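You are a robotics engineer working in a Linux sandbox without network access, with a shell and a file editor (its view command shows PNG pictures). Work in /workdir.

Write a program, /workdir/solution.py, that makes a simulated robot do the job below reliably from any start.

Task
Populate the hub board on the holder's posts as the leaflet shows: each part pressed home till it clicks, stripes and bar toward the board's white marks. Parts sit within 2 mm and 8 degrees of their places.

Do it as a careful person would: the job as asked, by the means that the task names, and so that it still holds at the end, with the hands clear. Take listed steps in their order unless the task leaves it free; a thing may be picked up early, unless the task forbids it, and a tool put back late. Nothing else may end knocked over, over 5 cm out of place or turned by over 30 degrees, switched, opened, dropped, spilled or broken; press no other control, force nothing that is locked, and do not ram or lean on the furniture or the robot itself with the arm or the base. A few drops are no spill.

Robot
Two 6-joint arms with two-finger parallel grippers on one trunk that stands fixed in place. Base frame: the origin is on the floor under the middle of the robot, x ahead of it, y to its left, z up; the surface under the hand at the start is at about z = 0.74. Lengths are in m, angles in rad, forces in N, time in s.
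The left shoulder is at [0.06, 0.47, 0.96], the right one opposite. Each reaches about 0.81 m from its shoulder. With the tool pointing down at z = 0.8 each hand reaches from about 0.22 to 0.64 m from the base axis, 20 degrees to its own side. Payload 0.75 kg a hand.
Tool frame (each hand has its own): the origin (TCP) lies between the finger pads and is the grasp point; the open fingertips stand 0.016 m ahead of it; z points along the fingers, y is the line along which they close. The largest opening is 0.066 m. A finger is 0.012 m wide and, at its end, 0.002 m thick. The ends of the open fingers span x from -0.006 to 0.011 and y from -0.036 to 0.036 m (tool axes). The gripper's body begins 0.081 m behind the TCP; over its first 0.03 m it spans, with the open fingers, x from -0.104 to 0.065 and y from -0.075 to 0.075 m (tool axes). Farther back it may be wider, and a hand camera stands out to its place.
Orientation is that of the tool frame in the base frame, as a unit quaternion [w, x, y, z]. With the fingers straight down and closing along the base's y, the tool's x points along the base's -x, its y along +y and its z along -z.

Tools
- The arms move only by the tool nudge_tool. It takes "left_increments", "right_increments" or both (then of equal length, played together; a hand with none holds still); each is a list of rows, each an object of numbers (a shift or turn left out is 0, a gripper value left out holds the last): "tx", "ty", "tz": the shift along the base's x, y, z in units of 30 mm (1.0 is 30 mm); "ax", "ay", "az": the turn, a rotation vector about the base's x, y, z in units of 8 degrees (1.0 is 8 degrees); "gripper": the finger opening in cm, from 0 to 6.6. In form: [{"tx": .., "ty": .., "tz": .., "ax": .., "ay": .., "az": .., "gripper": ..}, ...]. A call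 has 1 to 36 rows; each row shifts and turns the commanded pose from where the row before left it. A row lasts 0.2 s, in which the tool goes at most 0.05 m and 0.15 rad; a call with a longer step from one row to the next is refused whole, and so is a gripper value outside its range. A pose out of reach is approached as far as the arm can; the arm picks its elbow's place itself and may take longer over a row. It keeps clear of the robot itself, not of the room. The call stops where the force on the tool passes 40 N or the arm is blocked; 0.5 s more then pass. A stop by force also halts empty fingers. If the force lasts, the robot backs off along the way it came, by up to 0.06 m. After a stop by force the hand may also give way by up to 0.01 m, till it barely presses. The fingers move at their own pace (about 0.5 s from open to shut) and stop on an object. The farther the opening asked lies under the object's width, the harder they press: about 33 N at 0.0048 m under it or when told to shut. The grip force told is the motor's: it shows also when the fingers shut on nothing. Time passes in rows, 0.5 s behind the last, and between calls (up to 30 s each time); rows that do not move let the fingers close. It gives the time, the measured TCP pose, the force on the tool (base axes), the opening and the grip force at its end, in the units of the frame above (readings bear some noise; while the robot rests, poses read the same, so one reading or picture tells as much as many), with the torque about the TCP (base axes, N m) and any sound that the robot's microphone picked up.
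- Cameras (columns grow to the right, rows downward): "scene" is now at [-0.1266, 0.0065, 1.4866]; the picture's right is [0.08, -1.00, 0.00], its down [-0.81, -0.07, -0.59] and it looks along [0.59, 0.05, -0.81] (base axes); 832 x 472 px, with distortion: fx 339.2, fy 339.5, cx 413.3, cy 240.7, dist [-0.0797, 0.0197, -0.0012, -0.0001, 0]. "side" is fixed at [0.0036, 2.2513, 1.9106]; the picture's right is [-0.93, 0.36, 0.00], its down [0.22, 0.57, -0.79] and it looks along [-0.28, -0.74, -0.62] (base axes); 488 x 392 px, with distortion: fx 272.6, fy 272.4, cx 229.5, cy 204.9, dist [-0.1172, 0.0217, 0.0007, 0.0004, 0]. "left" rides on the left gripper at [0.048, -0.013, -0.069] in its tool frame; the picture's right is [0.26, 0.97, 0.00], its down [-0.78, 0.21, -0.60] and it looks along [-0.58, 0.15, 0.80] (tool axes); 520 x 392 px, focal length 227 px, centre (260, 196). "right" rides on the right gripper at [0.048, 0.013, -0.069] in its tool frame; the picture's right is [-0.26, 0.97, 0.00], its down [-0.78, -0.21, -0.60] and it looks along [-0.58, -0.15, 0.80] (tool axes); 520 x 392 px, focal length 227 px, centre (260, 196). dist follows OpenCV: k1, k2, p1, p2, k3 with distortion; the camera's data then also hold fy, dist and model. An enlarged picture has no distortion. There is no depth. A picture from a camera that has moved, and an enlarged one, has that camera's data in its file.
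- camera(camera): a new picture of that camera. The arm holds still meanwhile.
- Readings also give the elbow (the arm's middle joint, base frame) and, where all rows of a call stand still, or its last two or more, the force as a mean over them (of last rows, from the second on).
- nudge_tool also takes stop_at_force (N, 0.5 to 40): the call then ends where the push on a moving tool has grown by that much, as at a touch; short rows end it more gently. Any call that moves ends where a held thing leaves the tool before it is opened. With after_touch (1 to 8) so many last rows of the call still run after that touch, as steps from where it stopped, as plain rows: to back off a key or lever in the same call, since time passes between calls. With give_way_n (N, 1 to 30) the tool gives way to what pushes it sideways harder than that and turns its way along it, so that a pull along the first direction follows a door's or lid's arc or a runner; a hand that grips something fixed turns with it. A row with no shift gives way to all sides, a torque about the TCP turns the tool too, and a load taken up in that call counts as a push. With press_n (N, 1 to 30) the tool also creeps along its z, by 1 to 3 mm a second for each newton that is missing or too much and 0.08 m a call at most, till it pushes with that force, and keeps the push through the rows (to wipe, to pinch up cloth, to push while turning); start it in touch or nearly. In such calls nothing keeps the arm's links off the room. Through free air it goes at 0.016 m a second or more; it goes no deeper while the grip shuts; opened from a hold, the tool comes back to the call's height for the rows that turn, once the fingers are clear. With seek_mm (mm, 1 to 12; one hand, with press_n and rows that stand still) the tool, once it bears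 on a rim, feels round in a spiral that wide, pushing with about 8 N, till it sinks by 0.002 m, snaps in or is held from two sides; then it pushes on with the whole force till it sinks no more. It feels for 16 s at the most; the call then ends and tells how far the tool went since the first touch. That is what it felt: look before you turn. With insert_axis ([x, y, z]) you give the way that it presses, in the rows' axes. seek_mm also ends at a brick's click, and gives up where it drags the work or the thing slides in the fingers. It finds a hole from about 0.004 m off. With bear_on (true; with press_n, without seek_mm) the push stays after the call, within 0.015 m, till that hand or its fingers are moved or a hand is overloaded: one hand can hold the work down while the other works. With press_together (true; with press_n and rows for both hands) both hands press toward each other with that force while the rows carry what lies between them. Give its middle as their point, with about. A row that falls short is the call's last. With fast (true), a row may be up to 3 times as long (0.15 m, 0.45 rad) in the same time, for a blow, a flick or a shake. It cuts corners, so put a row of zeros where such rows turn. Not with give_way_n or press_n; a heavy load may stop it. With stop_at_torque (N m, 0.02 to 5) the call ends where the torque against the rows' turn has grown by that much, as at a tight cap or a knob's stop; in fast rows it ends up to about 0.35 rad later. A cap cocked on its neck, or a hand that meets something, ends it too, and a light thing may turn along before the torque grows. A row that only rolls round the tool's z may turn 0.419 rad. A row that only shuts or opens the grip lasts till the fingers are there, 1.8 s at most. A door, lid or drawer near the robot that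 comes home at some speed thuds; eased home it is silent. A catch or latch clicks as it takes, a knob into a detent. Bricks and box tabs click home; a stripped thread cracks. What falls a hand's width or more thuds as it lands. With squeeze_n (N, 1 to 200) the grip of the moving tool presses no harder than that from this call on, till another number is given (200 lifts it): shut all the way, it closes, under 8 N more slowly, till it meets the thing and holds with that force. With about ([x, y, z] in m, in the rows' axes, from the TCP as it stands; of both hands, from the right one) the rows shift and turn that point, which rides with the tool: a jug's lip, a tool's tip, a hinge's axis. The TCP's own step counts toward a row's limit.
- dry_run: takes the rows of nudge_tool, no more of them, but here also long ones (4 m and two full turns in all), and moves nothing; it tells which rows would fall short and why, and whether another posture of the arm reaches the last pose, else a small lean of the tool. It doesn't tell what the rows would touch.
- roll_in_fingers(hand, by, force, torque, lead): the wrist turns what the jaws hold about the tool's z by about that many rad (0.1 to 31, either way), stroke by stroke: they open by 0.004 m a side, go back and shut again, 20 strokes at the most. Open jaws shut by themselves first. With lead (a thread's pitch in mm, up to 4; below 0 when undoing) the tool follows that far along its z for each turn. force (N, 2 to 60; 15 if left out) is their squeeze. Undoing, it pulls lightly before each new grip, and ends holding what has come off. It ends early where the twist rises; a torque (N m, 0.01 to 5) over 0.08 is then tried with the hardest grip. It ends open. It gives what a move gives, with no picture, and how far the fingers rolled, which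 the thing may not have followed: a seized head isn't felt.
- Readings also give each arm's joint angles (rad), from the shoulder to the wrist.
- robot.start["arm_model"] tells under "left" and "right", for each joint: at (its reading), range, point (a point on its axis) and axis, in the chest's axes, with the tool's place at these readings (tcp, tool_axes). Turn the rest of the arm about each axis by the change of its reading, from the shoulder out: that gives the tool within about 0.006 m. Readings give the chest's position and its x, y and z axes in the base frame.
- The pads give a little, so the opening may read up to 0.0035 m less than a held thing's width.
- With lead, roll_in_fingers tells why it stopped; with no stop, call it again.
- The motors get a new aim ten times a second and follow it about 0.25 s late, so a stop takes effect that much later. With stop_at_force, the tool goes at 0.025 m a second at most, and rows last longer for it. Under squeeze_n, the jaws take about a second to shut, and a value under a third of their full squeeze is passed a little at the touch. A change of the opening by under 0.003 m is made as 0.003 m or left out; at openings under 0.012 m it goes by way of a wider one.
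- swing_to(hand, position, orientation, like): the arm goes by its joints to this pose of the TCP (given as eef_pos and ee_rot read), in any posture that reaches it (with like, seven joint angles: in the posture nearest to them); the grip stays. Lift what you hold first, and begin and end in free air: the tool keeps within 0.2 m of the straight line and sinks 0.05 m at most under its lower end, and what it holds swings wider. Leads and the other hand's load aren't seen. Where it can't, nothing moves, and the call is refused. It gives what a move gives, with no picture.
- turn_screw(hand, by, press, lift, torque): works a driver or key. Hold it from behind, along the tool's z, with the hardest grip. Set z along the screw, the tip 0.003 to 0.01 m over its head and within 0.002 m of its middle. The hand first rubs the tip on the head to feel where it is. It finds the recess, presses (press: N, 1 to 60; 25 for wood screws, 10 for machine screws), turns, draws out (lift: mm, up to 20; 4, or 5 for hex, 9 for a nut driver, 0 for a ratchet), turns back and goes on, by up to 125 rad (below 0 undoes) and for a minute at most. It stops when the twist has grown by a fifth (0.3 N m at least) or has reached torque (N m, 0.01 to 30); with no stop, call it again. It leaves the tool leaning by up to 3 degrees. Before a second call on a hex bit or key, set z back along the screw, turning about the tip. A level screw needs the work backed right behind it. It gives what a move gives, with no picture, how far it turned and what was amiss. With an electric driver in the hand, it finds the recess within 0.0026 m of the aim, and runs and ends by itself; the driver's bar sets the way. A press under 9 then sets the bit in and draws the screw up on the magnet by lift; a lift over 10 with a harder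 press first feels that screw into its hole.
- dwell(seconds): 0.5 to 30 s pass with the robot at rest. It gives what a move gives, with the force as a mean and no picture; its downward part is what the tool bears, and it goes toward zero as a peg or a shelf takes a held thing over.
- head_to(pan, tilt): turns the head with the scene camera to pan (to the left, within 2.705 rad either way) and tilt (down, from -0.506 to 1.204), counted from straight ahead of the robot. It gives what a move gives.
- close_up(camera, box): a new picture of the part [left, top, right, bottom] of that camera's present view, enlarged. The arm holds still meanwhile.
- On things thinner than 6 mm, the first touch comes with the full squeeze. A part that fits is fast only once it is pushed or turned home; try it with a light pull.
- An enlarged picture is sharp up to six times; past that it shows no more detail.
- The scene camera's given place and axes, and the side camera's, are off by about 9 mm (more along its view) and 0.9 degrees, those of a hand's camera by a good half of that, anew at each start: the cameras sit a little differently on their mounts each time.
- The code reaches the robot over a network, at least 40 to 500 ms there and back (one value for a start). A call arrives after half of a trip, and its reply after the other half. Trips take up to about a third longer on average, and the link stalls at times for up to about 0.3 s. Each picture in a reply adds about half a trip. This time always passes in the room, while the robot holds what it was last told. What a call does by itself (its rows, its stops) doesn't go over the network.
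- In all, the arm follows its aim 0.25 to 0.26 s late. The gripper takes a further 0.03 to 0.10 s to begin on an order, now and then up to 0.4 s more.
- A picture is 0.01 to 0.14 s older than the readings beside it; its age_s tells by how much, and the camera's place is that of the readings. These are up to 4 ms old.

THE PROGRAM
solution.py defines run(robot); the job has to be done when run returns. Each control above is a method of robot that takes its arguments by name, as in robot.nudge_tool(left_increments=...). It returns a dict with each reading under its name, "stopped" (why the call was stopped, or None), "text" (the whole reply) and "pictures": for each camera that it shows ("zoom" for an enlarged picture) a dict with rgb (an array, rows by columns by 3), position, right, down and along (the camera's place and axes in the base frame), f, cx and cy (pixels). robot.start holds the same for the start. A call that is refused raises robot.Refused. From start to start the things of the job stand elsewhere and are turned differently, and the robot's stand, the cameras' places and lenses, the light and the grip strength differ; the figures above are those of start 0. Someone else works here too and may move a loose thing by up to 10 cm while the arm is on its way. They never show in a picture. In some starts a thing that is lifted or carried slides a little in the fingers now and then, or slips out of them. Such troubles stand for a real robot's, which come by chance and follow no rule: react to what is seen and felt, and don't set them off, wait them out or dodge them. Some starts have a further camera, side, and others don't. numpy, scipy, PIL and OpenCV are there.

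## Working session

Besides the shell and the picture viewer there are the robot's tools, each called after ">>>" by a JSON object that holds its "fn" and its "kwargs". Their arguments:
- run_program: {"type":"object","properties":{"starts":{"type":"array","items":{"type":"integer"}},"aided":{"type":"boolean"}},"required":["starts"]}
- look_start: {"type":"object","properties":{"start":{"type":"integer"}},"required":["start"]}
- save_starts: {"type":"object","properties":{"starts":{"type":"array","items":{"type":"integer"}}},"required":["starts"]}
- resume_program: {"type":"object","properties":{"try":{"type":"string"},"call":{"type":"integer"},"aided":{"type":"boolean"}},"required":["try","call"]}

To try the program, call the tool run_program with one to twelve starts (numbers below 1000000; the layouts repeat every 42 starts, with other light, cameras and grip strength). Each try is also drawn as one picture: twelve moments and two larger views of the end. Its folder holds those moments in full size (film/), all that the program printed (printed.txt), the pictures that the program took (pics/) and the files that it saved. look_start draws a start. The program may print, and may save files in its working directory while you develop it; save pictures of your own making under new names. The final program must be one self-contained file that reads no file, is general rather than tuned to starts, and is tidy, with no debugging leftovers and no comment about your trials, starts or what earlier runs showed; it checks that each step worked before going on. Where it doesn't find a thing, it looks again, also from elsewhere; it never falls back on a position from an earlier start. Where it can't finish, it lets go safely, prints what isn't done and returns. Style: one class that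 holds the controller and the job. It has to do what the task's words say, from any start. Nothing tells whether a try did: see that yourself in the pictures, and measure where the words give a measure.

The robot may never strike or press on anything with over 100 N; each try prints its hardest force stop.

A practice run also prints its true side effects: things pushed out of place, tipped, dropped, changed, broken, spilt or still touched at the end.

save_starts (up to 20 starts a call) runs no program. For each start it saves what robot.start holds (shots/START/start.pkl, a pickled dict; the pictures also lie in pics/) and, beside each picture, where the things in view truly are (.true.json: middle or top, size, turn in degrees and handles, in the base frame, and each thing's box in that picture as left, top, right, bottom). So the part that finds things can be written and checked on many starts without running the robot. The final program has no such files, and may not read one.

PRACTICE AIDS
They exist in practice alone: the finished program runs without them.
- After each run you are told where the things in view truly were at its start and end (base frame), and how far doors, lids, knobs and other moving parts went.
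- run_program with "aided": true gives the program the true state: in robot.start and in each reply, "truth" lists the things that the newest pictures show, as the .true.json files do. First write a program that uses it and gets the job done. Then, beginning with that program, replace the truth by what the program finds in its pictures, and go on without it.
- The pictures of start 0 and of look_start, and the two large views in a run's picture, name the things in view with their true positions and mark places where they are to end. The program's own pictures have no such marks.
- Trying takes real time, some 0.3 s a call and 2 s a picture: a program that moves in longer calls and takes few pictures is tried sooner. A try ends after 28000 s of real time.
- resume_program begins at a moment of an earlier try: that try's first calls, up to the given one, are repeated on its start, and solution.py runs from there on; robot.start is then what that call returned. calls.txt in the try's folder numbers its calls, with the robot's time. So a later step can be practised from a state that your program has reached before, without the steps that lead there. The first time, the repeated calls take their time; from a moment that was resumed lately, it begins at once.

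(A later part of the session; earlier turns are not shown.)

```bash
cd /workdir && cat src/g_parts.py
```

```text
    def views_of_hold(self, hand, watched=None):
        """Views of a held part from the hand's own camera and from the other's, the latter lined up on the fingers."""
        arm = self.arms[hand]
        point = middle_of(arm.part.kind, self.tool(hand) @ arm.part.hold)
        pictures = [self.picture(hand, point, 46)]
        if watched:
            watched.screens = self.screens(HANDS)
            offset, found = register(view_of(watched, point, 25), finger_model(arm.gap), self.tool(hand), 3)
            watched.camera = shift(-offset * (found > 4)) @ watched.camera
            pictures.append(watched)
        return [view_of(picture, point, 25, aim) for picture, aim in zip(pictures, (.1, .5))]

    def fit_hold(self, hand, views):
        """Find how a part sits in a hand; true if the views show that clearly."""
        arm, tool = self.arms[hand], self.tool(hand)
        kind, hold = arm.part.kind, arm.part.hold
        model, spread = part_model(kind), doubt([.06, .2, .06], [1.5, .4, 1.5], tool)
        pivots, rolls = grid(np.arange(-.72, .73, .08), np.arange(-.6, .7, .3) if PARTS[kind].round else [0.])
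        near = about(spin(EY, pivots), TIP - 3 * EZ) @ hold @ spin(EZ, rolls)
        spread[:3, :3] += .2 ** 2 * PARTS[kind].round * np.outer(*[(tool @ hold)[:3, 2]] * 2)
        for guesses, reach in ((near, 4), (hold_guesses(kind, arm.gap), 9)):
            T = np.concatenate([[tool @ hold], search(model, tool @ guesses, views, reach, keep=8)])
            fits = refine(model, np.concatenate([T, T[:3] @ spin(EZ, np.pi)]), views, doubt=spread)
            fit = max(fits, key=lambda fit: fit.score - 4 * norm(twist(inverse(tool @ hold) @ fit.pose))
                      - norm(middle_of(kind, fit.pose) - middle_of(kind, tool @ hold)))
            if fit.share > .42:
                arm.part.hold = inverse(tool) @ fit.pose
                return True
        return False

    def check_hold(self, hand):
        """Measure a hand's hold, with the other hand's help if need be; true if that succeeds."""
        arm = self.arms[hand]
        if self.fit_hold(hand, self.views_of_hold(hand)):
            return True
        for _ in range(2):
            if self.fit_hold(hand, self.views_of_hold(hand, self.watch(hand))):
                return True
            self.setbacks += 1
        return False

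    def watch(self, hand, marks=()):
        """A picture, by the other hand, of the part that this one holds and of some further places."""
        arm = self.arms[hand]
        kind, T = arm.part.kind, self.tool(hand) @ arm.part.hold
        pins = np.array([(x, y, -3.) for x, y in PARTS[kind].pins])[[0, 1, -2, -1]]
        marks = np.vstack([apply(T, np.vstack([pins, np.outer((.2, .5, .8), PARTS[kind].size[2] * EZ)])), *marks])
        return self.look(middle_of(kind, T), 46, [self.lens(hand)], (135, 170, 210), (.3, .5, .75), marks)

    # ------------------------------------------------------------ planning

    def open_seats(self):
        """The seats still to fill, in the leaflet's order and within a step from the robot's middle outward."""
        side = self.plates['mat'][1, 3]
        return [seat for step in STEPS for seat in sorted(step, key=lambda seat: abs(side - seat[1])) if seat not in self.filled]

    def seat_poses(self, seat):
        return [self.plates['board'] @ seat_pose(seat) @ spin(EZ, i * np.pi) for i in range(PARTS[seat[0]].turns)]

    def rate_at_seat(self, hand, holds, seat, clearance=1.6):
        """The holds by which a hand can press a part home, with the way round that it then sits."""
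        holds = with_cost(holds, pressing_cost(holds) + 7 * wobbly(seat[0], holds.width), index=np.arange(len(holds.cost)))
        return joined([self.rate(hand, with_cost(holds, 0., way_round=np.full(len(holds.cost), i)), T, clearance)
                       for i, T in enumerate(self.seat_poses(seat))])

    def takers(self, seat):
        """For each hand, a varied choice of the holds by which it can press a part home."""
        rated = {hand: self.rate_at_seat(hand, upright_holds(seat[0]), seat) for hand in HANDS}
        return {hand: subset(holds, self.cheapest(holds.cost, 700, 4.)) for hand, holds in rated.items()}

    def plan_pick(self, part, seat, takers):
        """The cheapest way to bring a loose part to a seat: its cost, and the hand and the hold to begin with."""
        self.map_room(part)
        plans = [Record(cost=np.inf)]
        for hand in HANDS:
            picks = self.rate(hand, picking_holds(part.kind, part.pose), part.pose)
            cost, direct = picks.cost + RELAY_COST, self.rate_at_seat(hand, picks, seat)
            np.minimum.at(cost, direct.index, direct.cost)
            covered = apply(inverse(picks.hold), TIP - 4 * EZ)[:, 2] - 3 * picks.hold[:, 2, 2]
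            sample = np.concatenate([self.cheapest(picks.cost + k * covered, 8, 2.5) for k in (1.2, .5, .2, 0)])
            for i in sample if len(takers[OTHER[hand]].cost) else ():
                if picks.cost[i] + HANDOVER_COST < cost.min():
                    onward = takers[OTHER[hand]].cost + crossing_cost(picks.hold[i], picks.width[i], takers[OTHER[hand]])
                    cost[i] = min(cost[i], picks.cost[i] + HANDOVER_COST + np.sort(onward)[:3].mean())
            plans += [Record(cost=cost[i], hand=hand, part=part, pick=subset(picks, i), rough=False) for i in self.cheapest(cost)]
        if min(plan.cost for plan in plans) > RELAY_COST + 6:
            plans.append(self.plan_lift(part))
        self.map_room()
        return min(plans, key=lambda plan: plan.cost)

    def plan_lift(self, part):
        """The cheapest way to lift a loose part only to lay it down elsewhere."""
        self.map_room(part)
        plans = [Record(cost=np.inf)]
        for hand, holds in product(HANDS, (picking_holds, rough_holds)):
            picks = self.rate(hand, holds(part.kind, part.pose), part.pose)
            plans += [Record(cost=picks.cost[i] + RELAY_COST, hand=hand, part=part, pick=subset(picks, i),
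                             rough=holds is rough_holds) for i in self.cheapest(picks.cost)]
        self.map_room()
        return min(plans, key=lambda plan: plan.cost)

    def plan_meeting(self, giver, offers):
        """Where the part is best handed over, and by which of the holds on offer the other hand takes it; or None."""
        taker, part = OTHER[giver], self.arms[giver].part
        x, y, z = grid(self.plates['mat'][0, 3] - np.array([110, 70]), (-45, 0, 45), (795, 820, 850, 880))
        T = pose(Rotation.random(9000, self.random).as_matrix(), np.c_[x, y, z][self.random.integers(len(x), size=9000)])

        def posture(hand, tools):
            q = self.solve(hand, tools)
            cost = strain(hand, q)
            live = cost < np.inf
            room = headroom(self.reliefs[12], tools[live], np.vstack([BODY_SKIN, OUTLINE]))
            cost[live] += np.where(room > 8, .15 * np.abs(q[live] - self.arms[hand].q).max(1), np.inf)
            return q, cost
        q, cost = posture(giver, T @ inverse(part.hold))
        live, plans = cost < 3, []
        T, q, cost = T[live], q[live], cost[live] + (T[live, 2, 3] - 795) / 50
        for offer in (subset(offers, i) for i in self.cheapest(offers.cost, 14, 1.)):
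            (near, near_cost), (far, far_cost) = (posture(taker, T @ inverse(offer.hold) @ shift(-back * EZ)) for back in (0, STANDOFF))
            total = offer.cost + cost + (near_cost + far_cost) / 2
            total[(self.apart(taker, near, q, 3) < 3) | (self.apart(taker, far, q) < 14) | (np.abs(near - far).max(1) > .6)] = np.inf
            plans += [Record(cost=total[i], offer=offer, q=q[i]) for i in self.cheapest(total)]
        return min(plans, key=lambda plan: plan.cost, default=None)

    def free_places(self):
        """A few level, open places in front of the holder, the best first."""
        mat = self.plates['mat']
        u, v = grid(np.arange(-200, 201, 8), np.arange(-135, 1, 8))
        places = apply(mat, np.c_[u, v, 0 * u])
        places[:, 2] = height_at(self.ground, places)
        radii = np.array([9, 13, 18, 24, 30])
        around = places[:, None, None] + radii[:, None, None] * direction(np.arange(18) * np.pi / 9)
        rise = height_at(self.reliefs[3], around) - places[:, 2, None, None]
        room = np.cumprod((rise < .5).all(2), 1).sum(1) * (height_at(self.ground, around[:, :2]) > places[:, 2, None, None] - .5).all((1, 2))
        cost = np.where((room > 1) & (height_at(self.reliefs[12], places) < np.minimum(places[:, 2], FOAM_TOP) + 1), -room, np.inf)
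        return [places[i] for y in (-70, 0, 70) for i in self.cheapest(cost + norm(places[:, :2] - (370, y)) / 50)]

    # ------------------------------------------------------------ handling the parts

    def pick_up(self, plan):
        """Take a loose part, after a last look at it from the hand that comes for it."""
        hand, part, pick, arm = plan.hand, plan.part, plan.pick, self.arms[plan.hand]
        up = unit(EZ - pick.tool[:3, 1] * pick.tool[2, 1])
        self.travel(hand, self.solve(hand, shift(35 * up) @ pick.tool), pick.width + 18)
        point = middle_of(part.kind, part.pose)
        fit = track(part_model(part.kind), part.pose, [view_of(self.picture(hand, point, 50), point, 25, .05)], 5,
                    doubt([.03, .03, .06], [2.5, 2.5, .15]), EZ)
        self.loose = [other for other in self.loose if other is not part]
        self.losses.append((part.kind, point))
        self.map_room()
        if fit.share < .45:
            raise RuntimeError(f'a {part.kind} is not where it was')
        T = shift(middle_of(part.kind, fit.pose) - point) @ about(spin(EZ, twist(fit.pose @ inverse(part.pose))[2]), point) @ pick.tool
        T[2, 3] = pick.tool[2, 3]
        self.close_on(hand, T, pick.width, pick.travel, -12 * up, 6 if plan.rough else 2.2,
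                      GENTLE if wobbly(part.kind, pick.width) else FIRM)
        hold = inverse(self.tool(hand)) @ fit.pose
        hold[1, 3] -= apply(hold, PARTS[part.kind].size[2] / 2 * EZ)[1] * (not plan.rough)
        arm.part = Record(kind=part.kind, hold=hold, known=False)
        self.losses.pop()
        self.withdraw(hand, 38 * EZ)
        arm.part.known = not plan.rough and self.check_hold(hand)

    def plan_rest(self, hand, attitudes):
        """Ways for a hand to let its part go at open places, in any of these attitudes; the best first."""
        part, plans = self.arms[hand].part, []
        lowest = apply(attitudes, hull_points(part.kind))[..., 2].min(1)
        for place, drop in product(self.free_places(), (.5, 2.5, 6.)):
            T = shift(place - middle_of(part.kind, attitudes) * [1, 1, 0] - np.outer(lowest, EZ)) @ attitudes
            holds = with_cost(subset(one_hold(part.kind, part.hold), np.zeros(len(T), int)), drop, pose=T)
            holds = self.rate(hand, holds, shift(drop * EZ) @ T)
            plans += [subset(holds, i) for i in self.cheapest(holds.cost, 6, 3.)]
        return sorted(plans, key=lambda plan: plan.cost)

    def put_down(self, hand):
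        """Lay the held part at an open place, turned so that it is easy to bring to its seat from there."""
        part = self.arms[hand].part
        seat = next(seat for seat in self.open_seats() if seat[0] == part.kind)
        attitudes, takers = resting_attitudes(part.kind), self.takers(seat)
        stable = np.abs(attitudes[:, 2, 2]) > .5 if part.kind == 'chip' else attitudes[:, 2, 2] < .5
        plans = self.plan_rest(hand, attitudes[stable])[:18]
        plans = plans or self.plan_rest(hand, pose(Rotation.random(2000, self.random).as_matrix()))[:1]
        if not plans:
            raise RuntimeError(f'there is no room to put a {part.kind} down')
        plan = min(plans, key=lambda plan: plan.cost + self.plan_pick(Record(kind=part.kind, pose=plan.pose), seat, takers).cost)
        self.travel(hand, self.solve(hand, shift(30 * EZ) @ plan.tool))
        self.settle(hand, shift(7 * EZ) @ plan.tool, -8 * EZ, 1.5)
        self.come_in(hand, plan.tool, -8 * EZ)
        self.let_go(hand, plan.travel, 35 * EZ)
        self.losses.append((part.kind, middle_of(part.kind, plan.pose)))
        found, _ = self.examine(self.losses[-1][1], [part.kind])
        if found:
            self.losses.pop()
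            self.loose.append(found)
            self.map_room()

    def hand_over(self, giver, meeting):
        """Let the other hand take the held part by a hold that suits its seat."""
        taker, part, offer = OTHER[giver], self.arms[giver].part, meeting.offer
        if self.apart(giver, meeting.q) < 50:
            self.park(taker)
        self.travel(giver, meeting.q)
        self.grip(giver, 0)
        goal = self.tool(giver) @ part.hold @ inverse(offer.hold)
        self.travel(taker, self.solve(taker, goal @ shift(-STANDOFF * EZ)), offer.width + 16)
        self.follow(taker, [self.straight(taker, self.tool(taker), goal @ shift(-28 * EZ))], 12.)
        self.grip(taker, offer.width + 16)
        picture = self.picture(taker, middle_of(part.kind, self.tool(giver) @ part.hold), 46)
        seen_from = picture.camera
        part.known = self.fit_hold(giver, self.views_of_hold(giver, picture))
        T = self.tool(giver) @ part.hold
        takers = subset(meeting.takers, norm(twist(inverse(goal) @ T @ inverse(meeting.takers.hold))) < .45)
        cost = takers.cost + crossing_cost(part.hold, self.arms[giver].gap + 1, takers)
        cost += 3 * norm(twist(inverse(goal) @ T @ inverse(takers.hold))) + strain(taker, self.solve(taker, T @ inverse(takers.hold)))
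        if not part.known or cost.min(initial=np.inf) == np.inf:
            self.withdraw(taker, -40 * goal[:3, 2])
            raise RuntimeError(f'a {part.kind} cannot be handed over as it is held')
        offer, T = subset(takers, cost.argmin()), seen_from @ inverse(picture.camera) @ T
        goal = T @ inverse(offer.hold)
        self.close_on(taker, goal, offer.width, 7, 11 * goal[:3, 2])
        self.arms[taker].part = Record(kind=part.kind, hold=inverse(self.tool(taker)) @ T, known=False)
        self.arms[taker].part.hold[1, 3] = offer.hold[1, 3]
        self.let_go(giver, 6, -STANDOFF * self.tool(giver)[:3, 2])
        self.arms[taker].part.known = self.check_hold(taker)

    # ------------------------------------------------------------ seating a part

    def measure_at_seat(self, hand, seat):
        """Measure the board and the held part in the same two views."""
        model = board_model(self.filled)
        holes = apply(self.seat_poses(seat)[0], np.array([(x, y, 1.) for x, y in PARTS[seat[0]].pins[:2]]))
        self.arms[hand].squeeze = FIRM
        self.grip(hand, 0)
        views = self.views_of_hold(hand, self.watch(hand, holes))
        fit = track(model, self.plates['board'], views, 4, doubt([.002, .002, .02], [3, 3, .8]), EZ)
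        if fit.share < .3:
            self.withdraw(hand, 30 * EZ)
            self.find_plate('board', 'yellow', BOARD_SIZE)
            raise RuntimeError('the board is not where it was')
        self.plates['board'], self.plates['holder'] = fit.pose, fit.pose @ shift((HOLDER_TOP - BOARD_ON_POSTS) * EZ)
        for view in views:
            view.camera, view.doubt = shift(-register(view, model, fit.pose, 1.)[0]) @ view.camera, .08
        if not self.fit_hold(hand, views):
            raise RuntimeError(f'the held {seat[0]} is not made out')

    def feel_in(self, hand, home, wander):
        """Tap the pins on the board, correcting each tap by the last, until they drop into their holes."""
        arm = self.arms[hand]
        length = pin_length(arm.part.kind)
        for _ in range(8):
            aside = np.r_[self.random.normal(0, wander, 2), 0]
            self.come_in(hand, shift(aside + (length - TAP_DEPTH) * EZ) @ home @ inverse(arm.part.hold), -(TAP_DEPTH + 4) * EZ, False)
            error = apply(self.tool(hand) @ arm.part.hold, -length * EZ) - home[:3, 3]
            if error[2] < -1.6:
                return
            arm.bias = arm.bias - np.r_[(error - aside)[:2] * (.8 if norm(error[:2]) > 2 else .5), error[2] > .6]

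    def press(self, hand, point, way):
        """Press straight down with a point of the tool, step by step, till there is a snap or it has sunk by way."""
        arm, snaps = self.arms[hand], self.snaps
        q, start = arm.q, apply(self.tool(hand), point)
        give = -jacobian(hand, q + arm.calibration[:6], point)[2] / STIFFNESS
        for force in range(8, 52, 3):
            self.send(hand, [q + force * give], rest=1)
            moved = apply(self.tool(hand), point) - start
            if self.snaps > snaps or norm(arm.force) > 36 or moved[2] < -way or norm(moved[:2]) > 2.5:
                return

    def work_in(self, hand, seat, option):
        """Bring the held part over its seat, feel it into its holes and press it till it is home."""
        arm, snaps, length, pressed = self.arms[hand], self.snaps, pin_length(seat[0]), False
        self.travel(hand, self.solve(hand, shift(28 * EZ) @ option.tool))
        self.come_in(hand, shift((length + 5) * EZ) @ option.tool, -7 * EZ)
        for attempt in range(9):
            self.measure_at_seat(hand, seat)
            home = self.seat_poses(seat)[option.way_round]
            offset = inverse(home) @ self.tool(hand) @ arm.part.hold
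            tips = apply(offset, -length * EZ)
            entered = tips[2] < -1.2 and norm(tips[:2]) < 1
            if self.snaps > snaps or entered and pressed and offset[2, 3] < .4:
                return
            pressed = entered and not pressed and abs(twist(offset)[2]) < .07 + .005 * attempt
            if pressed:
                self.press(hand, arm.part.hold[:3, 3], offset[2, 3] + 1)
            else:
                if tips[2] < 0:
                    self.withdraw(hand, 11 * EZ)
                if option.way_round not in self.rate_at_seat(hand, one_hold(seat[0], arm.part.hold), seat, -.3).way_round:
                    break
                self.settle(hand, shift((length + 2.2) * EZ) @ home @ inverse(arm.part.hold), -8 * EZ, 1.1)
                self.feel_in(hand, home, .06 * attempt + .01)
            if self.snaps > snaps:
                return
        raise RuntimeError(f'a {seat[0]} does not go into its holes')

    def insert(self, hand, seat, option):
        """Seat the held part and let it go."""
        snaps = self.snaps
        try:
            self.work_in(hand, seat, option)
        except RuntimeError:
            if self.snaps == snaps:
                raise
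        self.filled += (seat,)
        self.map_room()
        self.let_go(hand, option.travel, 32 * EZ)

    def advance(self, seat):
        """Take the next step toward filling a seat; true once it is filled."""
        if seat in self.filled:
            return True
        kind, hand = seat[0], self.carrier()
        if hand is None:
            self.search_for(kind)
            takers = self.takers(seat)
            plans = [self.plan_pick(part, seat, takers) for part in self.loose if part.kind == kind]
            plan = min(plans, key=lambda plan: plan.cost, default=Record(cost=np.inf))
            if plan.cost == np.inf:
                raise RuntimeError(f'no {kind} is within reach')
            return self.pick_up(plan)
        part = self.arms[hand].part
        if part.known and part.kind == kind:
            options = self.rate_at_seat(hand, one_hold(kind, part.hold), seat, .2)
            takers = self.rate_at_seat(OTHER[hand], upright_holds(kind), seat)
            offers = with_cost(takers, crossing_cost(part.hold, self.arms[hand].gap + 1, takers))
            if options.cost.min(initial=np.inf) < min(offers.cost.min(initial=np.inf) + HANDOVER_COST, RELAY_COST) + 3:
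                return self.insert(hand, seat, subset(options, options.cost.argmin()))
            meeting = self.plan_meeting(hand, offers)
            if meeting:
                meeting.takers = takers
                return self.hand_over(hand, meeting)
        self.setbacks += .5
        return self.put_down(hand)

    # ------------------------------------------------------------ the whole job

    def bring_near(self):
        """Take the next step toward moving the parts that the growing board would cut off; true when none is left."""
        if self.carrier():
            return self.put_down(self.carrier())
        board, filled, plans = self.plates['board'], self.filled, []
        for part in self.loose if self.setbacks < 5 else ():
            if apply(inverse(self.plates['holder']), part.pose[:3, 3])[1] > -40:
                last = max(i for i, step in enumerate(STEPS) if any(seat[0] == part.kind for seat in step))
                self.plates['board'], self.filled = self.board_home(), tuple(sum(STEPS[:last + 1], []))
                later = self.plan_lift(part).cost
                self.plates['board'], self.filled = board, filled
                plan = self.plan_lift(part)
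                plans += [plan] if later > max(RELAY_COST + 9, plan.cost + 2) else []
        return self.pick_up(min(plans, key=lambda plan: plan.cost)) if plans else True

    def stand_clear(self):
        """Take the next step toward having both hands empty and parked; true once they are."""
        hand = self.carrier()
        if hand:
            return self.lower_board(hand) if self.arms[hand].part.kind == 'board' else self.put_down(hand)
        self.park_both()
        return True

    def recover(self):
        """After a setback, find out what the hands still hold, and bring them clear of each other and of the table."""
        for hand, arm in self.arms.items():
            if arm.part is not None:
                self.grip(hand, 0)
                if arm.gap < 1.5 and arm.part.kind == 'board':
                    self.plates['board'] = self.tool(hand) @ arm.part.hold
                    self.plates['board'][2, 3] = BOARD_ON_RISERS
                elif arm.gap < 1.5:
                    self.losses.append((arm.part.kind, apply(self.tool(hand), TIP)))
                arm.part = arm.part if arm.gap > 1.5 else None
        for hand in sorted(HANDS, key=lambda hand: self.arms[hand].part is not None):
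            arm = self.arms[hand]
            if norm(apply(self.tool(hand), TIP) - apply(self.tool(OTHER[hand]), TIP)) < STANDOFF - 15:
                self.let_go(hand, 7, -STANDOFF * self.tool(hand)[:3, 2])
            elif self.lowest(hand, arm.q) < SAFE_HEIGHT - 25:
                self.withdraw(hand, 30 * EZ)

    def persist(self, tries, step, *arguments):
        """Repeat a step until it tells that its aim is met, recovering from what goes wrong."""
        self.setbacks, trouble = 0, None
        for _ in range(tries):
            try:
                if trouble:
                    self.recover()
                trouble = None
                if step(*arguments):
                    return
            except (RuntimeError, self.robot.Refused) as error:
                self.setbacks, trouble = self.setbacks + 1, error
        raise RuntimeError(trouble or 'a step took too many tries')

    def assemble(self):
        """Do the whole job, or as much of it as can be done."""
        try:
            self.persist(4, self.calibrate)
            self.persist(4, self.survey, set(PARTS), .17)
            self.persist(24, self.bring_near)
            self.persist(16, self.mount_board)
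            self.persist(4, self.survey, set(PARTS), .12)
            self.persist(24, self.bring_near)
            for seat in self.open_seats():
                self.persist(36, self.advance, seat)
        except RuntimeError as trouble:
            print(f"Not done, as {trouble}: {', '.join(seat[0] for seat in SEATS if seat not in self.filled)}.")
        try:
            self.persist(8, self.stand_clear)
        except RuntimeError as trouble:
            print(f'The hands are not clear, as {trouble}.')


def run(robot):
    HubAssembler(robot).assemble()
```

```bash
cd /workdir && cat src/a_geom.py src/d_plan.py
```

```text
"""Populate the hub board on the holder's posts, in the leaflet's order.

Each arm first calibrates itself on the hole patterns of the board and the foams. Parts are found
and measured by fitting edge models to enlarged pictures. A part is picked up as it lies, passed
from hand to hand until the hold suits its seat, felt into its holes while the free hand's camera
watches, and pressed till it snaps.

Lengths are in mm, angles in rad and forces in N. Poses are 4 x 4 matrices; most helpers take
stacks of them. A part's frame has its origin under its body, z up and x along its pins.
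"""
from collections import Counter
from functools import lru_cache
from itertools import product
from types import SimpleNamespace as Record

import cv2
import numpy as np
from scipy import sparse
from scipy.ndimage import map_coordinates, median_filter
from scipy.optimize import least_squares
from scipy.spatial import ConvexHull, cKDTree
from scipy.spatial.distance import cdist
from scipy.spatial.transform import Rotation

# ---------------------------------------------------------------- poses

EX, EY, EZ = np.eye(3)
ORIGIN = np.zeros(3)


def norm(v):
    return np.linalg.norm(v, axis=-1)


def unit(v):
    return np.asarray(v) / (norm(v)[..., None] + 1e-9)


def pose(rotation=np.eye(3), place=ORIGIN):
    out = np.zeros(np.broadcast_shapes(np.shape(rotation)[:-2], np.shape(place)[:-1]) + (4, 4))
    out[..., :3, :3], out[..., :3, 3], out[..., 3, 3] = rotation, place, 1
    return out


def shift(place):
    return pose(place=place)


def turn(vector):
    """Rotation by a rotation vector."""
    return spin(unit(vector), norm(vector))


def spin(axis, angle):
    K, angle = np.cross(np.eye(3), np.asarray(axis)[..., None, :]), np.asarray(angle)[..., None, None]
    return pose(np.eye(3) + np.sin(angle) * K + (1 - np.cos(angle)) * (K @ K))


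def twist(T):
    """Rotation vector of a pose."""
    return Rotation.from_matrix(T[..., :3, :3].reshape(-1, 3, 3)).as_rotvec().reshape(T.shape[:-2] + (3,))


def inverse(T):
    R = np.swapaxes(T[..., :3, :3], -1, -2)
    return pose(R, -(R @ T[..., :3, 3:])[..., 0])


def apply(T, points):
    """A point, or a list of points, under each of the poses."""
    points = np.asarray(points)
    if points.ndim == 1:
        return T[..., :3, :3] @ points + T[..., :3, 3]
    return points @ np.swapaxes(T[..., :3, :3], -1, -2) + T[..., None, :3, 3]


def about(rotation, point):
    return shift(point) @ rotation @ shift(-np.asarray(point))


def frame(z, x, place=ORIGIN):
    """The pose with this z axis whose x axis is nearest to x."""
    z = unit(z)
    y = unit(np.cross(z, x))
    return pose(np.stack(np.broadcast_arrays(np.cross(y, z), y, z), -1), place)


def heading(T):
    return np.arctan2(T[..., 1, 0], T[..., 0, 0])


def direction(azimuth, elevation=0.):
    c = np.cos(elevation)
    return np.stack(np.broadcast_arrays(c * np.cos(azimuth), c * np.sin(azimuth), np.sin(elevation)), -1)


def grid(*axes):
    """All combinations of the axes' values, one array for each axis."""
    return [a.ravel() for a in np.meshgrid(*axes, indexing='ij')]


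# ---------------------------------------------------------------- the arms

HANDS = ('left', 'right')
OTHER = {'left': 'right', 'right': 'left'}
SIDE = {'left': 1, 'right': -1}
SHOULDER = {h: np.array([60., 470. * SIDE[h], 960.]) for h in HANDS}
SENSE = {'left': np.array([-1., 1, 1, -1, 1, -1]), 'right': np.ones(6)}
UPPER_ARM, FOREARM, WRIST_TO_TCP, ELBOW_OFFSET = 305.8, 300., 199.7, .1961
JOINT_LOW = np.array([-3., -1.75, .5, -2.95, .2, -2.95])
JOINT_HIGH = np.array([3., 1.19, 2.9, 2.95, 2.05, 2.95])
SLACK = np.array([2.5, 14.7, 6.3, 2.9, 2.9, 3.]) * 1e-3     # how far friction holds a joint behind its aim
PLATFORM = (216., 868.)                                     # its front and its top, with the robot's margin
STIFFNESS = np.array([170., 240, 330, 70, 170, 30]) * 1e3
SAG_LOAD = np.array([0, 11., 4, 5, 5, 0])                   # the weight at the hand that each joint gives way to
CAMERA = {h: frame([-.5772, .1532 * s, .8021], [.2566 * s, .9665, 0], [47.8, -12.9 * s, -69.2])
          for h, s in SIDE.items()}
FOCAL, PICTURE = 227.4, np.array([520., 392.])


def chain(hand, q):
    """Nominal pose of the tool, and the axes and origins of the joints."""
    q = q * SENSE[hand]
    base = spin(EZ, q[..., 0])
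    fore = base @ spin(EY, q[..., 1] + q[..., 2])
    roll = fore @ spin(EZ, q[..., 3])
    tool = roll @ spin(EY, q[..., 4]) @ spin(EZ, q[..., 5])
    elbow = SHOULDER[hand] + UPPER_ARM * (base @ spin(EY, q[..., 1] + ELBOW_OFFSET))[..., :3, 2]
    wrist = elbow + FOREARM * fore[..., :3, 2]
    tool[..., :3, 3] = wrist + WRIST_TO_TCP * tool[..., :3, 2]
    axes = [T[..., :3, i] for T, i in zip((base, base, base, fore, roll, tool), (2, 1, 1, 2, 1, 2))]
    origins = np.broadcast_arrays(SHOULDER[hand], SHOULDER[hand], elbow, wrist, wrist, wrist)
    return tool, np.stack(axes, -2) * SENSE[hand][:, None], np.stack(origins, -2)


def forward(hand, q):
    return chain(hand, q)[0]


def jacobian(hand, q, point=ORIGIN):
    tool, axes, origins = chain(hand, q)
    return np.swapaxes(np.concatenate([np.cross(axes, apply(tool, point)[..., None, :] - origins), axes], -1), -1, -2)


def commanded(hand, aims):
    """The poses to command so that the soft joints, under the arm's weight, pull toward these angles."""
    return forward(hand, aims + SAG_LOAD * jacobian(hand, aims, -130 * EZ)[..., 2, :] / STIFFNESS)


def backward(hand, T):
    """Nominal joint angles for a pose of the tool; the arm is stretched where that is too far."""
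    w = apply(T, -WRIST_TO_TCP * EZ) - SHOULDER[hand]
    d = norm(w)
    pan, dip = np.arctan2(w[..., 1], w[..., 0]), np.arctan2(norm(w[..., :2]), w[..., 2])
    upper, fore = (np.arccos(np.clip((a * a + d * d - b * b) / (2 * a * d), -1, 1))
                   for a, b in ((UPPER_ARM, FOREARM), (FOREARM, UPPER_ARM)))
    M = inverse(spin(EZ, pan) @ spin(EY, dip + fore)) @ T
    return SENSE[hand] * np.stack([
        pan, dip - upper - ELBOW_OFFSET, fore + upper + ELBOW_OFFSET, np.arctan2(M[..., 1, 2], M[..., 0, 2]),
        np.arccos(np.clip(M[..., 2, 2], -1, 1)), np.arctan2(M[..., 2, 1], -M[..., 2, 0])], -1)


def sharpen(hand, q, q_doubt, T, turn_doubt):
    """Roughly known joint angles, improved by a reading of the tool's nominal pose."""
    seen, weight = forward(hand, q), np.repeat([20, 1 / turn_doubt], 3)
    error = np.r_[T[:3, 3] - seen[:3, 3], twist(T @ inverse(seen))]
    A = jacobian(hand, q) * weight[:, None]
    return q + np.linalg.solve(A.T @ A + np.eye(6) / q_doubt ** 2, A.T @ (error * weight))


def eased(hand, path, pace):
    """Steps of at most pace mm along a path of joint angles, starting and ending gently."""
    T = forward(hand, path)
    rows = np.max([norm(np.diff(T[:, :3, 3], axis=0)) / pace, norm(twist(T[1:] @ inverse(T[:-1]))) / .12,
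                   np.abs(np.diff(path, axis=0)).max(1) / .22], 0)
    rows = np.r_[0, np.cumsum(rows + 1e-9)]
    count = int(rows[-1] + 2 * min(rows[-1], 1)) + 1
    speed = np.minimum(np.minimum(np.arange(count), np.arange(count)[::-1]) * .4 + .25, 1)
    return np.stack([np.interp(np.cumsum(speed) / speed.sum() * rows[-1], rows, joint) for joint in path.T], -1)


def corrections(hand, x):
    """Joint offsets, true stand of the arm and true camera mount from 18 calibration values."""
    stand = shift(x[..., 15:18]) @ about(turn(x[..., 12:15]), SHOULDER[hand])
    mount = shift(x[..., 9:12]) @ about(turn(x[..., 6:9]), CAMERA[hand][:3, 3]) @ CAMERA[hand]
    return x[..., :6], stand, mount


def camera_pose(hand, q, x):
    offsets, stand, mount = corrections(hand, x)
    return stand @ forward(hand, q + offsets) @ mount


CALIBRATION_SPREAD = np.r_[[.015] * 3, [.06] * 3, [.008] * 3, [6.] * 3, [.008] * 3, [7.] * 3]

# ---------------------------------------------------------------- the gripper's shape, in the tool's frame

TIP_LOW, TIP_HIGH, TIP_END, TIP_THICK = -1.4, 8.6, 16.1, 1.75
FLARE_LOW, FLARE_HIGH, FLARE_INNER, FLARE_OUTER = .41, .21, .105, .40
TIP = np.array([(TIP_LOW + TIP_HIGH) / 2, 0, TIP_END])
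BODY = ((-27, 29, -75, 75, -101, -71), (-104, -56, -22, 22, -138, -91), (-113, -27, -22, 22, -126, -91),
        (29, 65, -24, 24, -100, -66), (-45, 45, -36, 36, -215, -101))
BALLS = np.array([(4, 0, 8, 14), (2, 0, -15, 26), (0, 0, -48, 42), (50, 0, -80, 26), (-85, 0, -113, 38),
                  (-45, 0, -110, 30), (0, 0, -135, 48), (0, 0, -195, 48)]
                 + [(0, y, -86, 33) for y in (-58, -20, 20, 58)], float)


def finger_point(side, gap, across, outward, back):
    """A point of a finger: across and outward run from 0 to 1, back counts mm from its end."""
    low, high = TIP_LOW - FLARE_LOW * back, TIP_HIGH + FLARE_HIGH * back + .11 * np.maximum(back - 20, 0)
    inner, outer = FLARE_INNER * back, TIP_THICK + FLARE_OUTER * back
    y = side * (gap / 2 + inner + outward * (outer - inner))
    return np.stack(np.broadcast_arrays(low + across * (high - low), y, TIP_END - back), -1)


def finger_solids(gap, travel=0.):
    """Both fingers as half-spaces n.p <= c, swept from gap to gap + travel."""
    solids = []
    for side in (-1, 1):
        normals = unit([(0, 0, 1), (-1, 0, FLARE_LOW), (1, 0, FLARE_HIGH + .04), (0, -side, -FLARE_INNER),
                        (0, side, FLARE_OUTER), (0, 0, -1)])
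        points = [(0, 0, TIP_END), (TIP_LOW, 0, TIP_END), (TIP_HIGH, 0, TIP_END), (0, side * gap / 2, TIP_END),
                  (0, side * ((gap + travel) / 2 + TIP_THICK), TIP_END), (0, 0, -72)]
        solids.append((normals, (normals * points).sum(1)))
    return solids


BODY_SOLIDS = [(np.kron(np.eye(3), [[-1], [1]]), np.array(box) * np.tile([-1, 1], 3)) for box in BODY]


def placed(T, solids):
    return [(normals @ T[:3, :3].T, offsets + normals @ T[:3, :3].T @ T[:3, 3]) for normals, offsets in solids]


def distance_to(solids, points):
    """A lower bound of each point's distance from the solids, below zero inside."""
    return np.min([(points @ normals.T - offsets).max(-1) for normals, offsets in solids], 0)


@lru_cache(None)
def finger_skin(gap, travel):
    """Points on the edges of both fingers, swept from gap to gap + travel."""
    ends = [finger_point(side, gap + travel * outward, across, outward, 0.) for side in (-1, 1)
            for across, outward in product(np.linspace(0, 1, 7), np.linspace(0, 1, 4)) if across % 1 * (outward % 1) == 0]
    backs = np.array([1.3, 2.6, 4, 5.5, 7.5, 10, 13, 17, 22, 29, 38, 50])
    return np.vstack(ends + [finger_point(side, gap + travel * outward, across, outward, backs)
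                             for side, across, outward in product((-1, 1), (0, 1), (0, 1))])


def body_skin(step):
    points = []
    for box in np.reshape(BODY, (-1, 3, 2)):
        p = np.stack(grid(*[np.linspace(a, b, int((b - a) / step) + 2) for a, b in box]), -1)
        points.append(p[distance_to(BODY_SOLIDS, p) > -1])
    return np.vstack(points)


BODY_SKIN = body_skin(30)
OUTLINE = np.vstack([body_skin(999), finger_point(*grid((-1, 1), [66], (0, 1), [1], [0])), [TIP + 22 * EZ]])


def arm_balls(hand, q, first=0):
    """Centres and radii of balls that enclose the hand and the forearm; the first three are the fingers."""
    tool, _, origins = chain(hand, q)
    fore = origins[..., 3:4, :] + np.linspace(.15, 1, 6)[:, None] * (origins[..., 2:3, :] - origins[..., 3:4, :])
    return np.concatenate([apply(tool, BALLS[first:, :3]), fore], -2), np.r_[BALLS[first:, 3], [50] * 6]


def gap_between(a, b):
    """The least distance between two sets of balls."""
    return (norm(a[0][..., :, None, :] - b[0][..., None, :, :]) - a[1][:, None] - b[1]).min((-2, -1))


def over_platform(hand, q):
    """How far the arm stays above the space that the robot keeps free over its own platform."""
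    centres = arm_balls(hand, q)[0]
    return np.maximum(centres[..., 2] - PLATFORM[1], 4 * (centres[..., 0] - PLATFORM[0])).min(-1)


def strain(hand, q):
    """A cost for postures near the arm's limits; infinite beyond them, or where the arm meets the robot."""
    fold = -85 * np.sin(q[:, 4]) * np.cos(q[:, 5]) - 87 * np.cos(q[:, 4])
    room = np.minimum(q - JOINT_LOW, JOINT_HIGH - q)
    cost = (np.maximum(1 - room / [.1, .1, .65, .2, .3, .2], 0) ** 2 * [1, 1, 8, 1, 1, 1]).sum(1)
    cost[(room < 0).any(1) | (fold > 95)] = np.inf
    live = np.flatnonzero(cost < np.inf)
    above = over_platform(hand, q[live])
    cost[live] += np.where(above > 3, 3 * np.maximum(1 - above / 25, 0) ** 2, np.inf)
    return cost


# ---------------------------------------------------------------- room for the hands
# A relief is a map of the height of whatever stands on the table, one cell to the mm.

RELIEF_CORNER, RELIEF_SIZE = np.array([100, -560]), (800, 1120)
FINGER_ROOM = ((3., 0, 5.), (4., 1, 2.), (6., 2, .5), (9., 3, 0.))      # travel of the fingers, margin, cost
TIP_CLEARANCE = .85


def footprint(T, size):
    return apply(T, np.array([(-1, -1, 0), (1, -1, 0), (1, 1, 0), (-1, 1, 0)]) * np.r_[size[:2], 0] / 2)


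def raise_relief(relief, points, height):
    cells = cv2.convexHull(np.round((points[:, :2] - RELIEF_CORNER)[:, ::-1]).astype(np.int32))
    x, y, w, h = cv2.boundingRect(np.clip(cells, 0, np.array(RELIEF_SIZE[::-1], np.int32) - 1))
    patch = cv2.fillConvexPoly(np.zeros((h, w), np.float32), cells - np.int32([x, y]), float(height))
    np.maximum(relief[y:y + h, x:x + w], patch, out=relief[y:y + h, x:x + w])


def widened(relief, radius):
    return cv2.dilate(relief, cv2.getStructuringElement(cv2.MORPH_ELLIPSE, (2 * radius + 1,) * 2))


def height_at(relief, points):
    x, y = (np.clip((points[..., i] - RELIEF_CORNER[i] + .5).astype(int), 0, RELIEF_SIZE[i] - 1) for i in (0, 1))
    return relief[x, y]


def headroom(relief, T, points):
    """How far points that ride with each of the poses stay above the relief."""
    points = apply(T.astype(np.float32), points.astype(np.float32))
    return (points[..., 2] - height_at(relief, points)).min(-1)


# ---------------------------------------------------------------- holds
# A hold is a part's pose in the tool's frame. A set of holds has, for each, the width between the fingers and a cost.

def hold_set(holds, width, cost):
    return Record(hold=holds, width=np.broadcast_to(width, len(holds)), cost=np.broadcast_to(cost, len(holds)))


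def subset(holds, index):
    return Record(**{name: values[index] for name, values in vars(holds).items()})


def joined(sets):
    return Record(**{name: np.concatenate([vars(one)[name] for one in sets]) for name in vars(sets[0])})


def with_cost(holds, cost, **fields):
    """Those holds whose cost stays finite with this added."""
    holds = Record(**{**vars(holds), **fields, 'cost': holds.cost + cost})
    return subset(holds, holds.cost < np.inf)


def with_slant(holds):
    """The holds, also slanted to either side by as much as the fingers toe in; that adds some reach."""
    return joined([with_cost(holds, 12 * abs(angle), hold=about(spin(EX, angle), TIP) @ holds.hold)
                   for angle in (0, -FLARE_INNER, FLARE_INNER)])


def width_in(kind, holds):
    """The width of a part between the fingers."""
    return np.round(2 * np.ptp(apply(holds, hull_points(kind))[..., 1], axis=-1)) / 2


def bite(kind, holds):
    """The area of a part that the pads surely cover, and how far its middle lies beside the part's axis."""
    part, steps = PARTS[kind], np.linspace(-.43, .43, 7)
    core = np.array(part.size) * ((0, 0, 1) if part.round else {'chip': (1, 1, .5), 'crystal': (.8, .6, 1)}.get(kind, 1))
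    points = np.unique(np.stack(grid(steps, steps, np.linspace(-.95, -.05, 10)), -1) * core, axis=0) + part.size[2] * EZ
    x, _, z = np.moveaxis(apply(holds.astype(np.float32), points.astype(np.float32)), -1, 0)
    back = TIP_END - z
    inside = np.min([back, x - TIP_LOW + FLARE_LOW * back, TIP_HIGH + FLARE_HIGH * back - x], 0)
    weight = np.clip((inside - 1) / 2 if part.round else (inside - .3) / 1.2, 0, 1)
    across = np.cross(holds[:, 1, :3], EZ)
    area = weight.mean(1) * core[2] * np.maximum(np.abs(across) @ core, 4)
    return area, np.abs((weight @ points * across).sum(1)) / (weight.sum(1) + 1e-6)


def bite_cost(kind, holds):
    area = bite(kind, holds)[0]
    return np.where(area > 4, 20 / (area + 1e-6), np.inf)


@lru_cache(None)
def hold_family(kind, quarter):
    """The holds that squeeze a part along its x axis (quarter 0) or along its y axis (quarter 1)."""
    size = PARTS[kind].size
    low = CHIP_SPACER if kind == 'chip' else 0
    pitch, across, depth = grid(np.radians(np.arange(-180, 180, 10)), np.arange(-7.5, 8, 1.5), np.linspace(-.6, 1.2, 13))
    extent = np.maximum(np.abs(np.sin(pitch)) * size[1 - quarter] + np.abs(np.cos(pitch)) * (size[2] - low), 4.5) / 2
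    holds = inverse(frame(-EZ, EY, (size[2] + low) / 2 * EZ) @ spin(EZ, -quarter * np.pi / 2) @ spin(EY, pitch)
                    @ shift(np.outer(across, EX) + np.outer(depth * extent, EZ) - TIP))
    return with_cost(hold_set(holds, size[quarter], 0.), bite_cost(kind, holds), aside=bite(kind, holds)[1])


def one_hold(kind, hold):
    area, aside = bite(kind, hold[None])
    return with_cost(hold_set(hold[None], width_in(kind, hold), 0.), 20 / (area + 2), aside=aside)


def square_holds(kind, angles, keep=lambda holds: slice(None)):
    """The holds that squeeze a part along directions at these angles from its x axis."""
    sets = []
    for angle in angles:
        quarter = 0 if PARTS[kind].round else round(angle / (np.pi / 2)) % 2
        family = hold_family(kind, quarter)
        family = subset(family, keep(family))
        family.hold = family.hold @ spin(EZ, quarter * np.pi / 2 - angle)
        sets.append(family)
    return joined(sets)


def squeeze_angles(kind, count=24):
    count = count if PARTS[kind].round else 4
    return np.arange(count) * 2 * np.pi / count


def pressing_cost(holds):
    """What it costs that a part is held at a slant, or beside its axis, when it is pressed home."""
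    slant = np.arccos(np.clip(-holds.hold[:, 2, 2], -1, 1))
    return np.where(slant < 1.2, (holds.aside / 2.2) ** 2 + 25 * np.maximum(slant - .7, 0) ** 2, np.inf)


def wobbly(kind, width):
    """Whether a part is held by rounded ends, between which a hard grip makes it roll over."""
    return (kind == 'crystal') & (width > 7)


@lru_cache(None)
def upright_holds(kind):
    """The holds from above that suit pressing a part home."""
    holds = square_holds(kind, squeeze_angles(kind), lambda holds: (holds.aside < 2.2) & (holds.hold[:, 2, 2] < -.55) & (
        np.arange(len(holds.cost)) % (3 if PARTS[kind].round else 1) == 0))
    return with_slant(holds) if kind == 'chip' else holds


def picking_holds(kind, T):
    """The square holds by which a part at this pose can be taken from above."""
    angles = squeeze_angles(kind, 12)
    if PARTS[kind].round and abs(T[2, 2]) < .95:
        angles = np.arctan2(T[2, 1], T[2, 0]) + np.array([-1, 1]) * np.pi / 2
    holds = square_holds(kind, angles)
    tools = T @ inverse(holds.hold)
    holds = with_cost(holds, np.where((tools[:, 2, 2] < -.45) & (np.abs(tools[:, 2, 1]) < .6), 4 * tools[:, 2, 1] ** 2, np.inf))
    return with_slant(holds) if kind == 'chip' else holds


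def level_tools(headings, pitches):
    """Orientations of the tool with the fingers side by side, leaning by each pitch toward each heading."""
    angle, pitch = grid(headings, pitches)
    return spin(EZ, angle) @ frame(-EZ, -EX) @ spin(EY, pitch)


def rough_holds(kind, T):
    """Holds from any side, good enough only for moving a part elsewhere."""
    tools = level_tools(np.arange(24) * np.pi / 12, np.radians(np.arange(-60, 61, 10)))
    points = apply(T, hull_points(kind))
    across, up = grid(np.arange(-4, 4.1, 2), (1., 2., 3.5, 6.))
    side = apply(inverse(tools), points)[..., 1]
    centre = apply(T, PARTS[kind].size[2] / 2 * EZ)
    centre = centre + tools[:, :3, 1] * ((side.max(1) + side.min(1)) / 2 - tools[:, :3, 1] @ centre)[:, None]
    centre[:, 2] = points[:, 2].min() + np.abs(tools[:, 2, 0]) * (TIP_HIGH - TIP_LOW) / 2
    places = centre[:, None] + across[:, None] * np.cross(tools[:, None, :3, 1], EZ) + up[:, None] * EZ
    holds = inverse(shift(places) @ tools[:, None] @ shift(-TIP)).reshape(-1, 4, 4) @ T
    skew = 1 - np.abs(holds[:, 1, :3]).max(1)
    return with_cost(hold_set(holds, np.ceil(width_in(kind, holds) / 2) * 2, 3 + 8 * skew), bite_cost(kind, holds))


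def board_holds():
    """The holds across the board's two headers."""
    tools = level_tools((0, np.pi), np.radians(np.arange(-65, 66, 5)))
    places = np.r_[CHIP_SEAT, 2.6] + np.outer(np.abs(tools[:, 2, 0]) * (TIP_HIGH - TIP_LOW) / 2, EZ)
    return with_slant(hold_set(inverse(shift(places) @ tools @ shift(-TIP)), 2 * HEADER_OFFSET + HEADER_SIZE[1], 0.))


def crossing_cost(hold, width, others):
    """What it costs one hand to take a part by each of the other holds while the second has this hold of it."""
    T = hold @ inverse(others.hold)
    balls = BALLS[2:, :3], BALLS[2:, 3]
    room = np.where(T[:, 2, 2] < .2, gap_between(balls, (apply(T, balls[0]), balls[1])) - 5, -1)
    for other_width in np.unique(others.width):
        live = np.flatnonzero((others.width == other_width) & (room > 0))
        for D, a, b in ((T[live], width, other_width), (inverse(T[live]), other_width, width)):
            skin = apply(D.astype(np.float32), finger_skin(b - 1, 7.).astype(np.float32))
            room[live] = np.minimum(room[live], distance_to(finger_solids(a - 1, 7.), skin).min(-1))
    return np.where(room > .9, 3 * np.maximum(1 - room / 3.5, 0) ** 2, np.inf)


def hold_guesses(kind, gap):
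    """Holds, centred between the fingertips, that agree with the opening that the fingers came to."""
    pitch, angle = grid(np.radians(np.arange(0, 360, 6)), squeeze_angles(kind, 18))
    holds = shift(TIP) @ inverse(spin(EZ, angle) @ frame(-EZ, EY, PARTS[kind].size[2] / 2 * EZ) @ spin(EY, pitch))
    misfit = np.abs(width_in(kind, holds) - 1 - gap)
    return holds[misfit < misfit.min() + 1.5]
```

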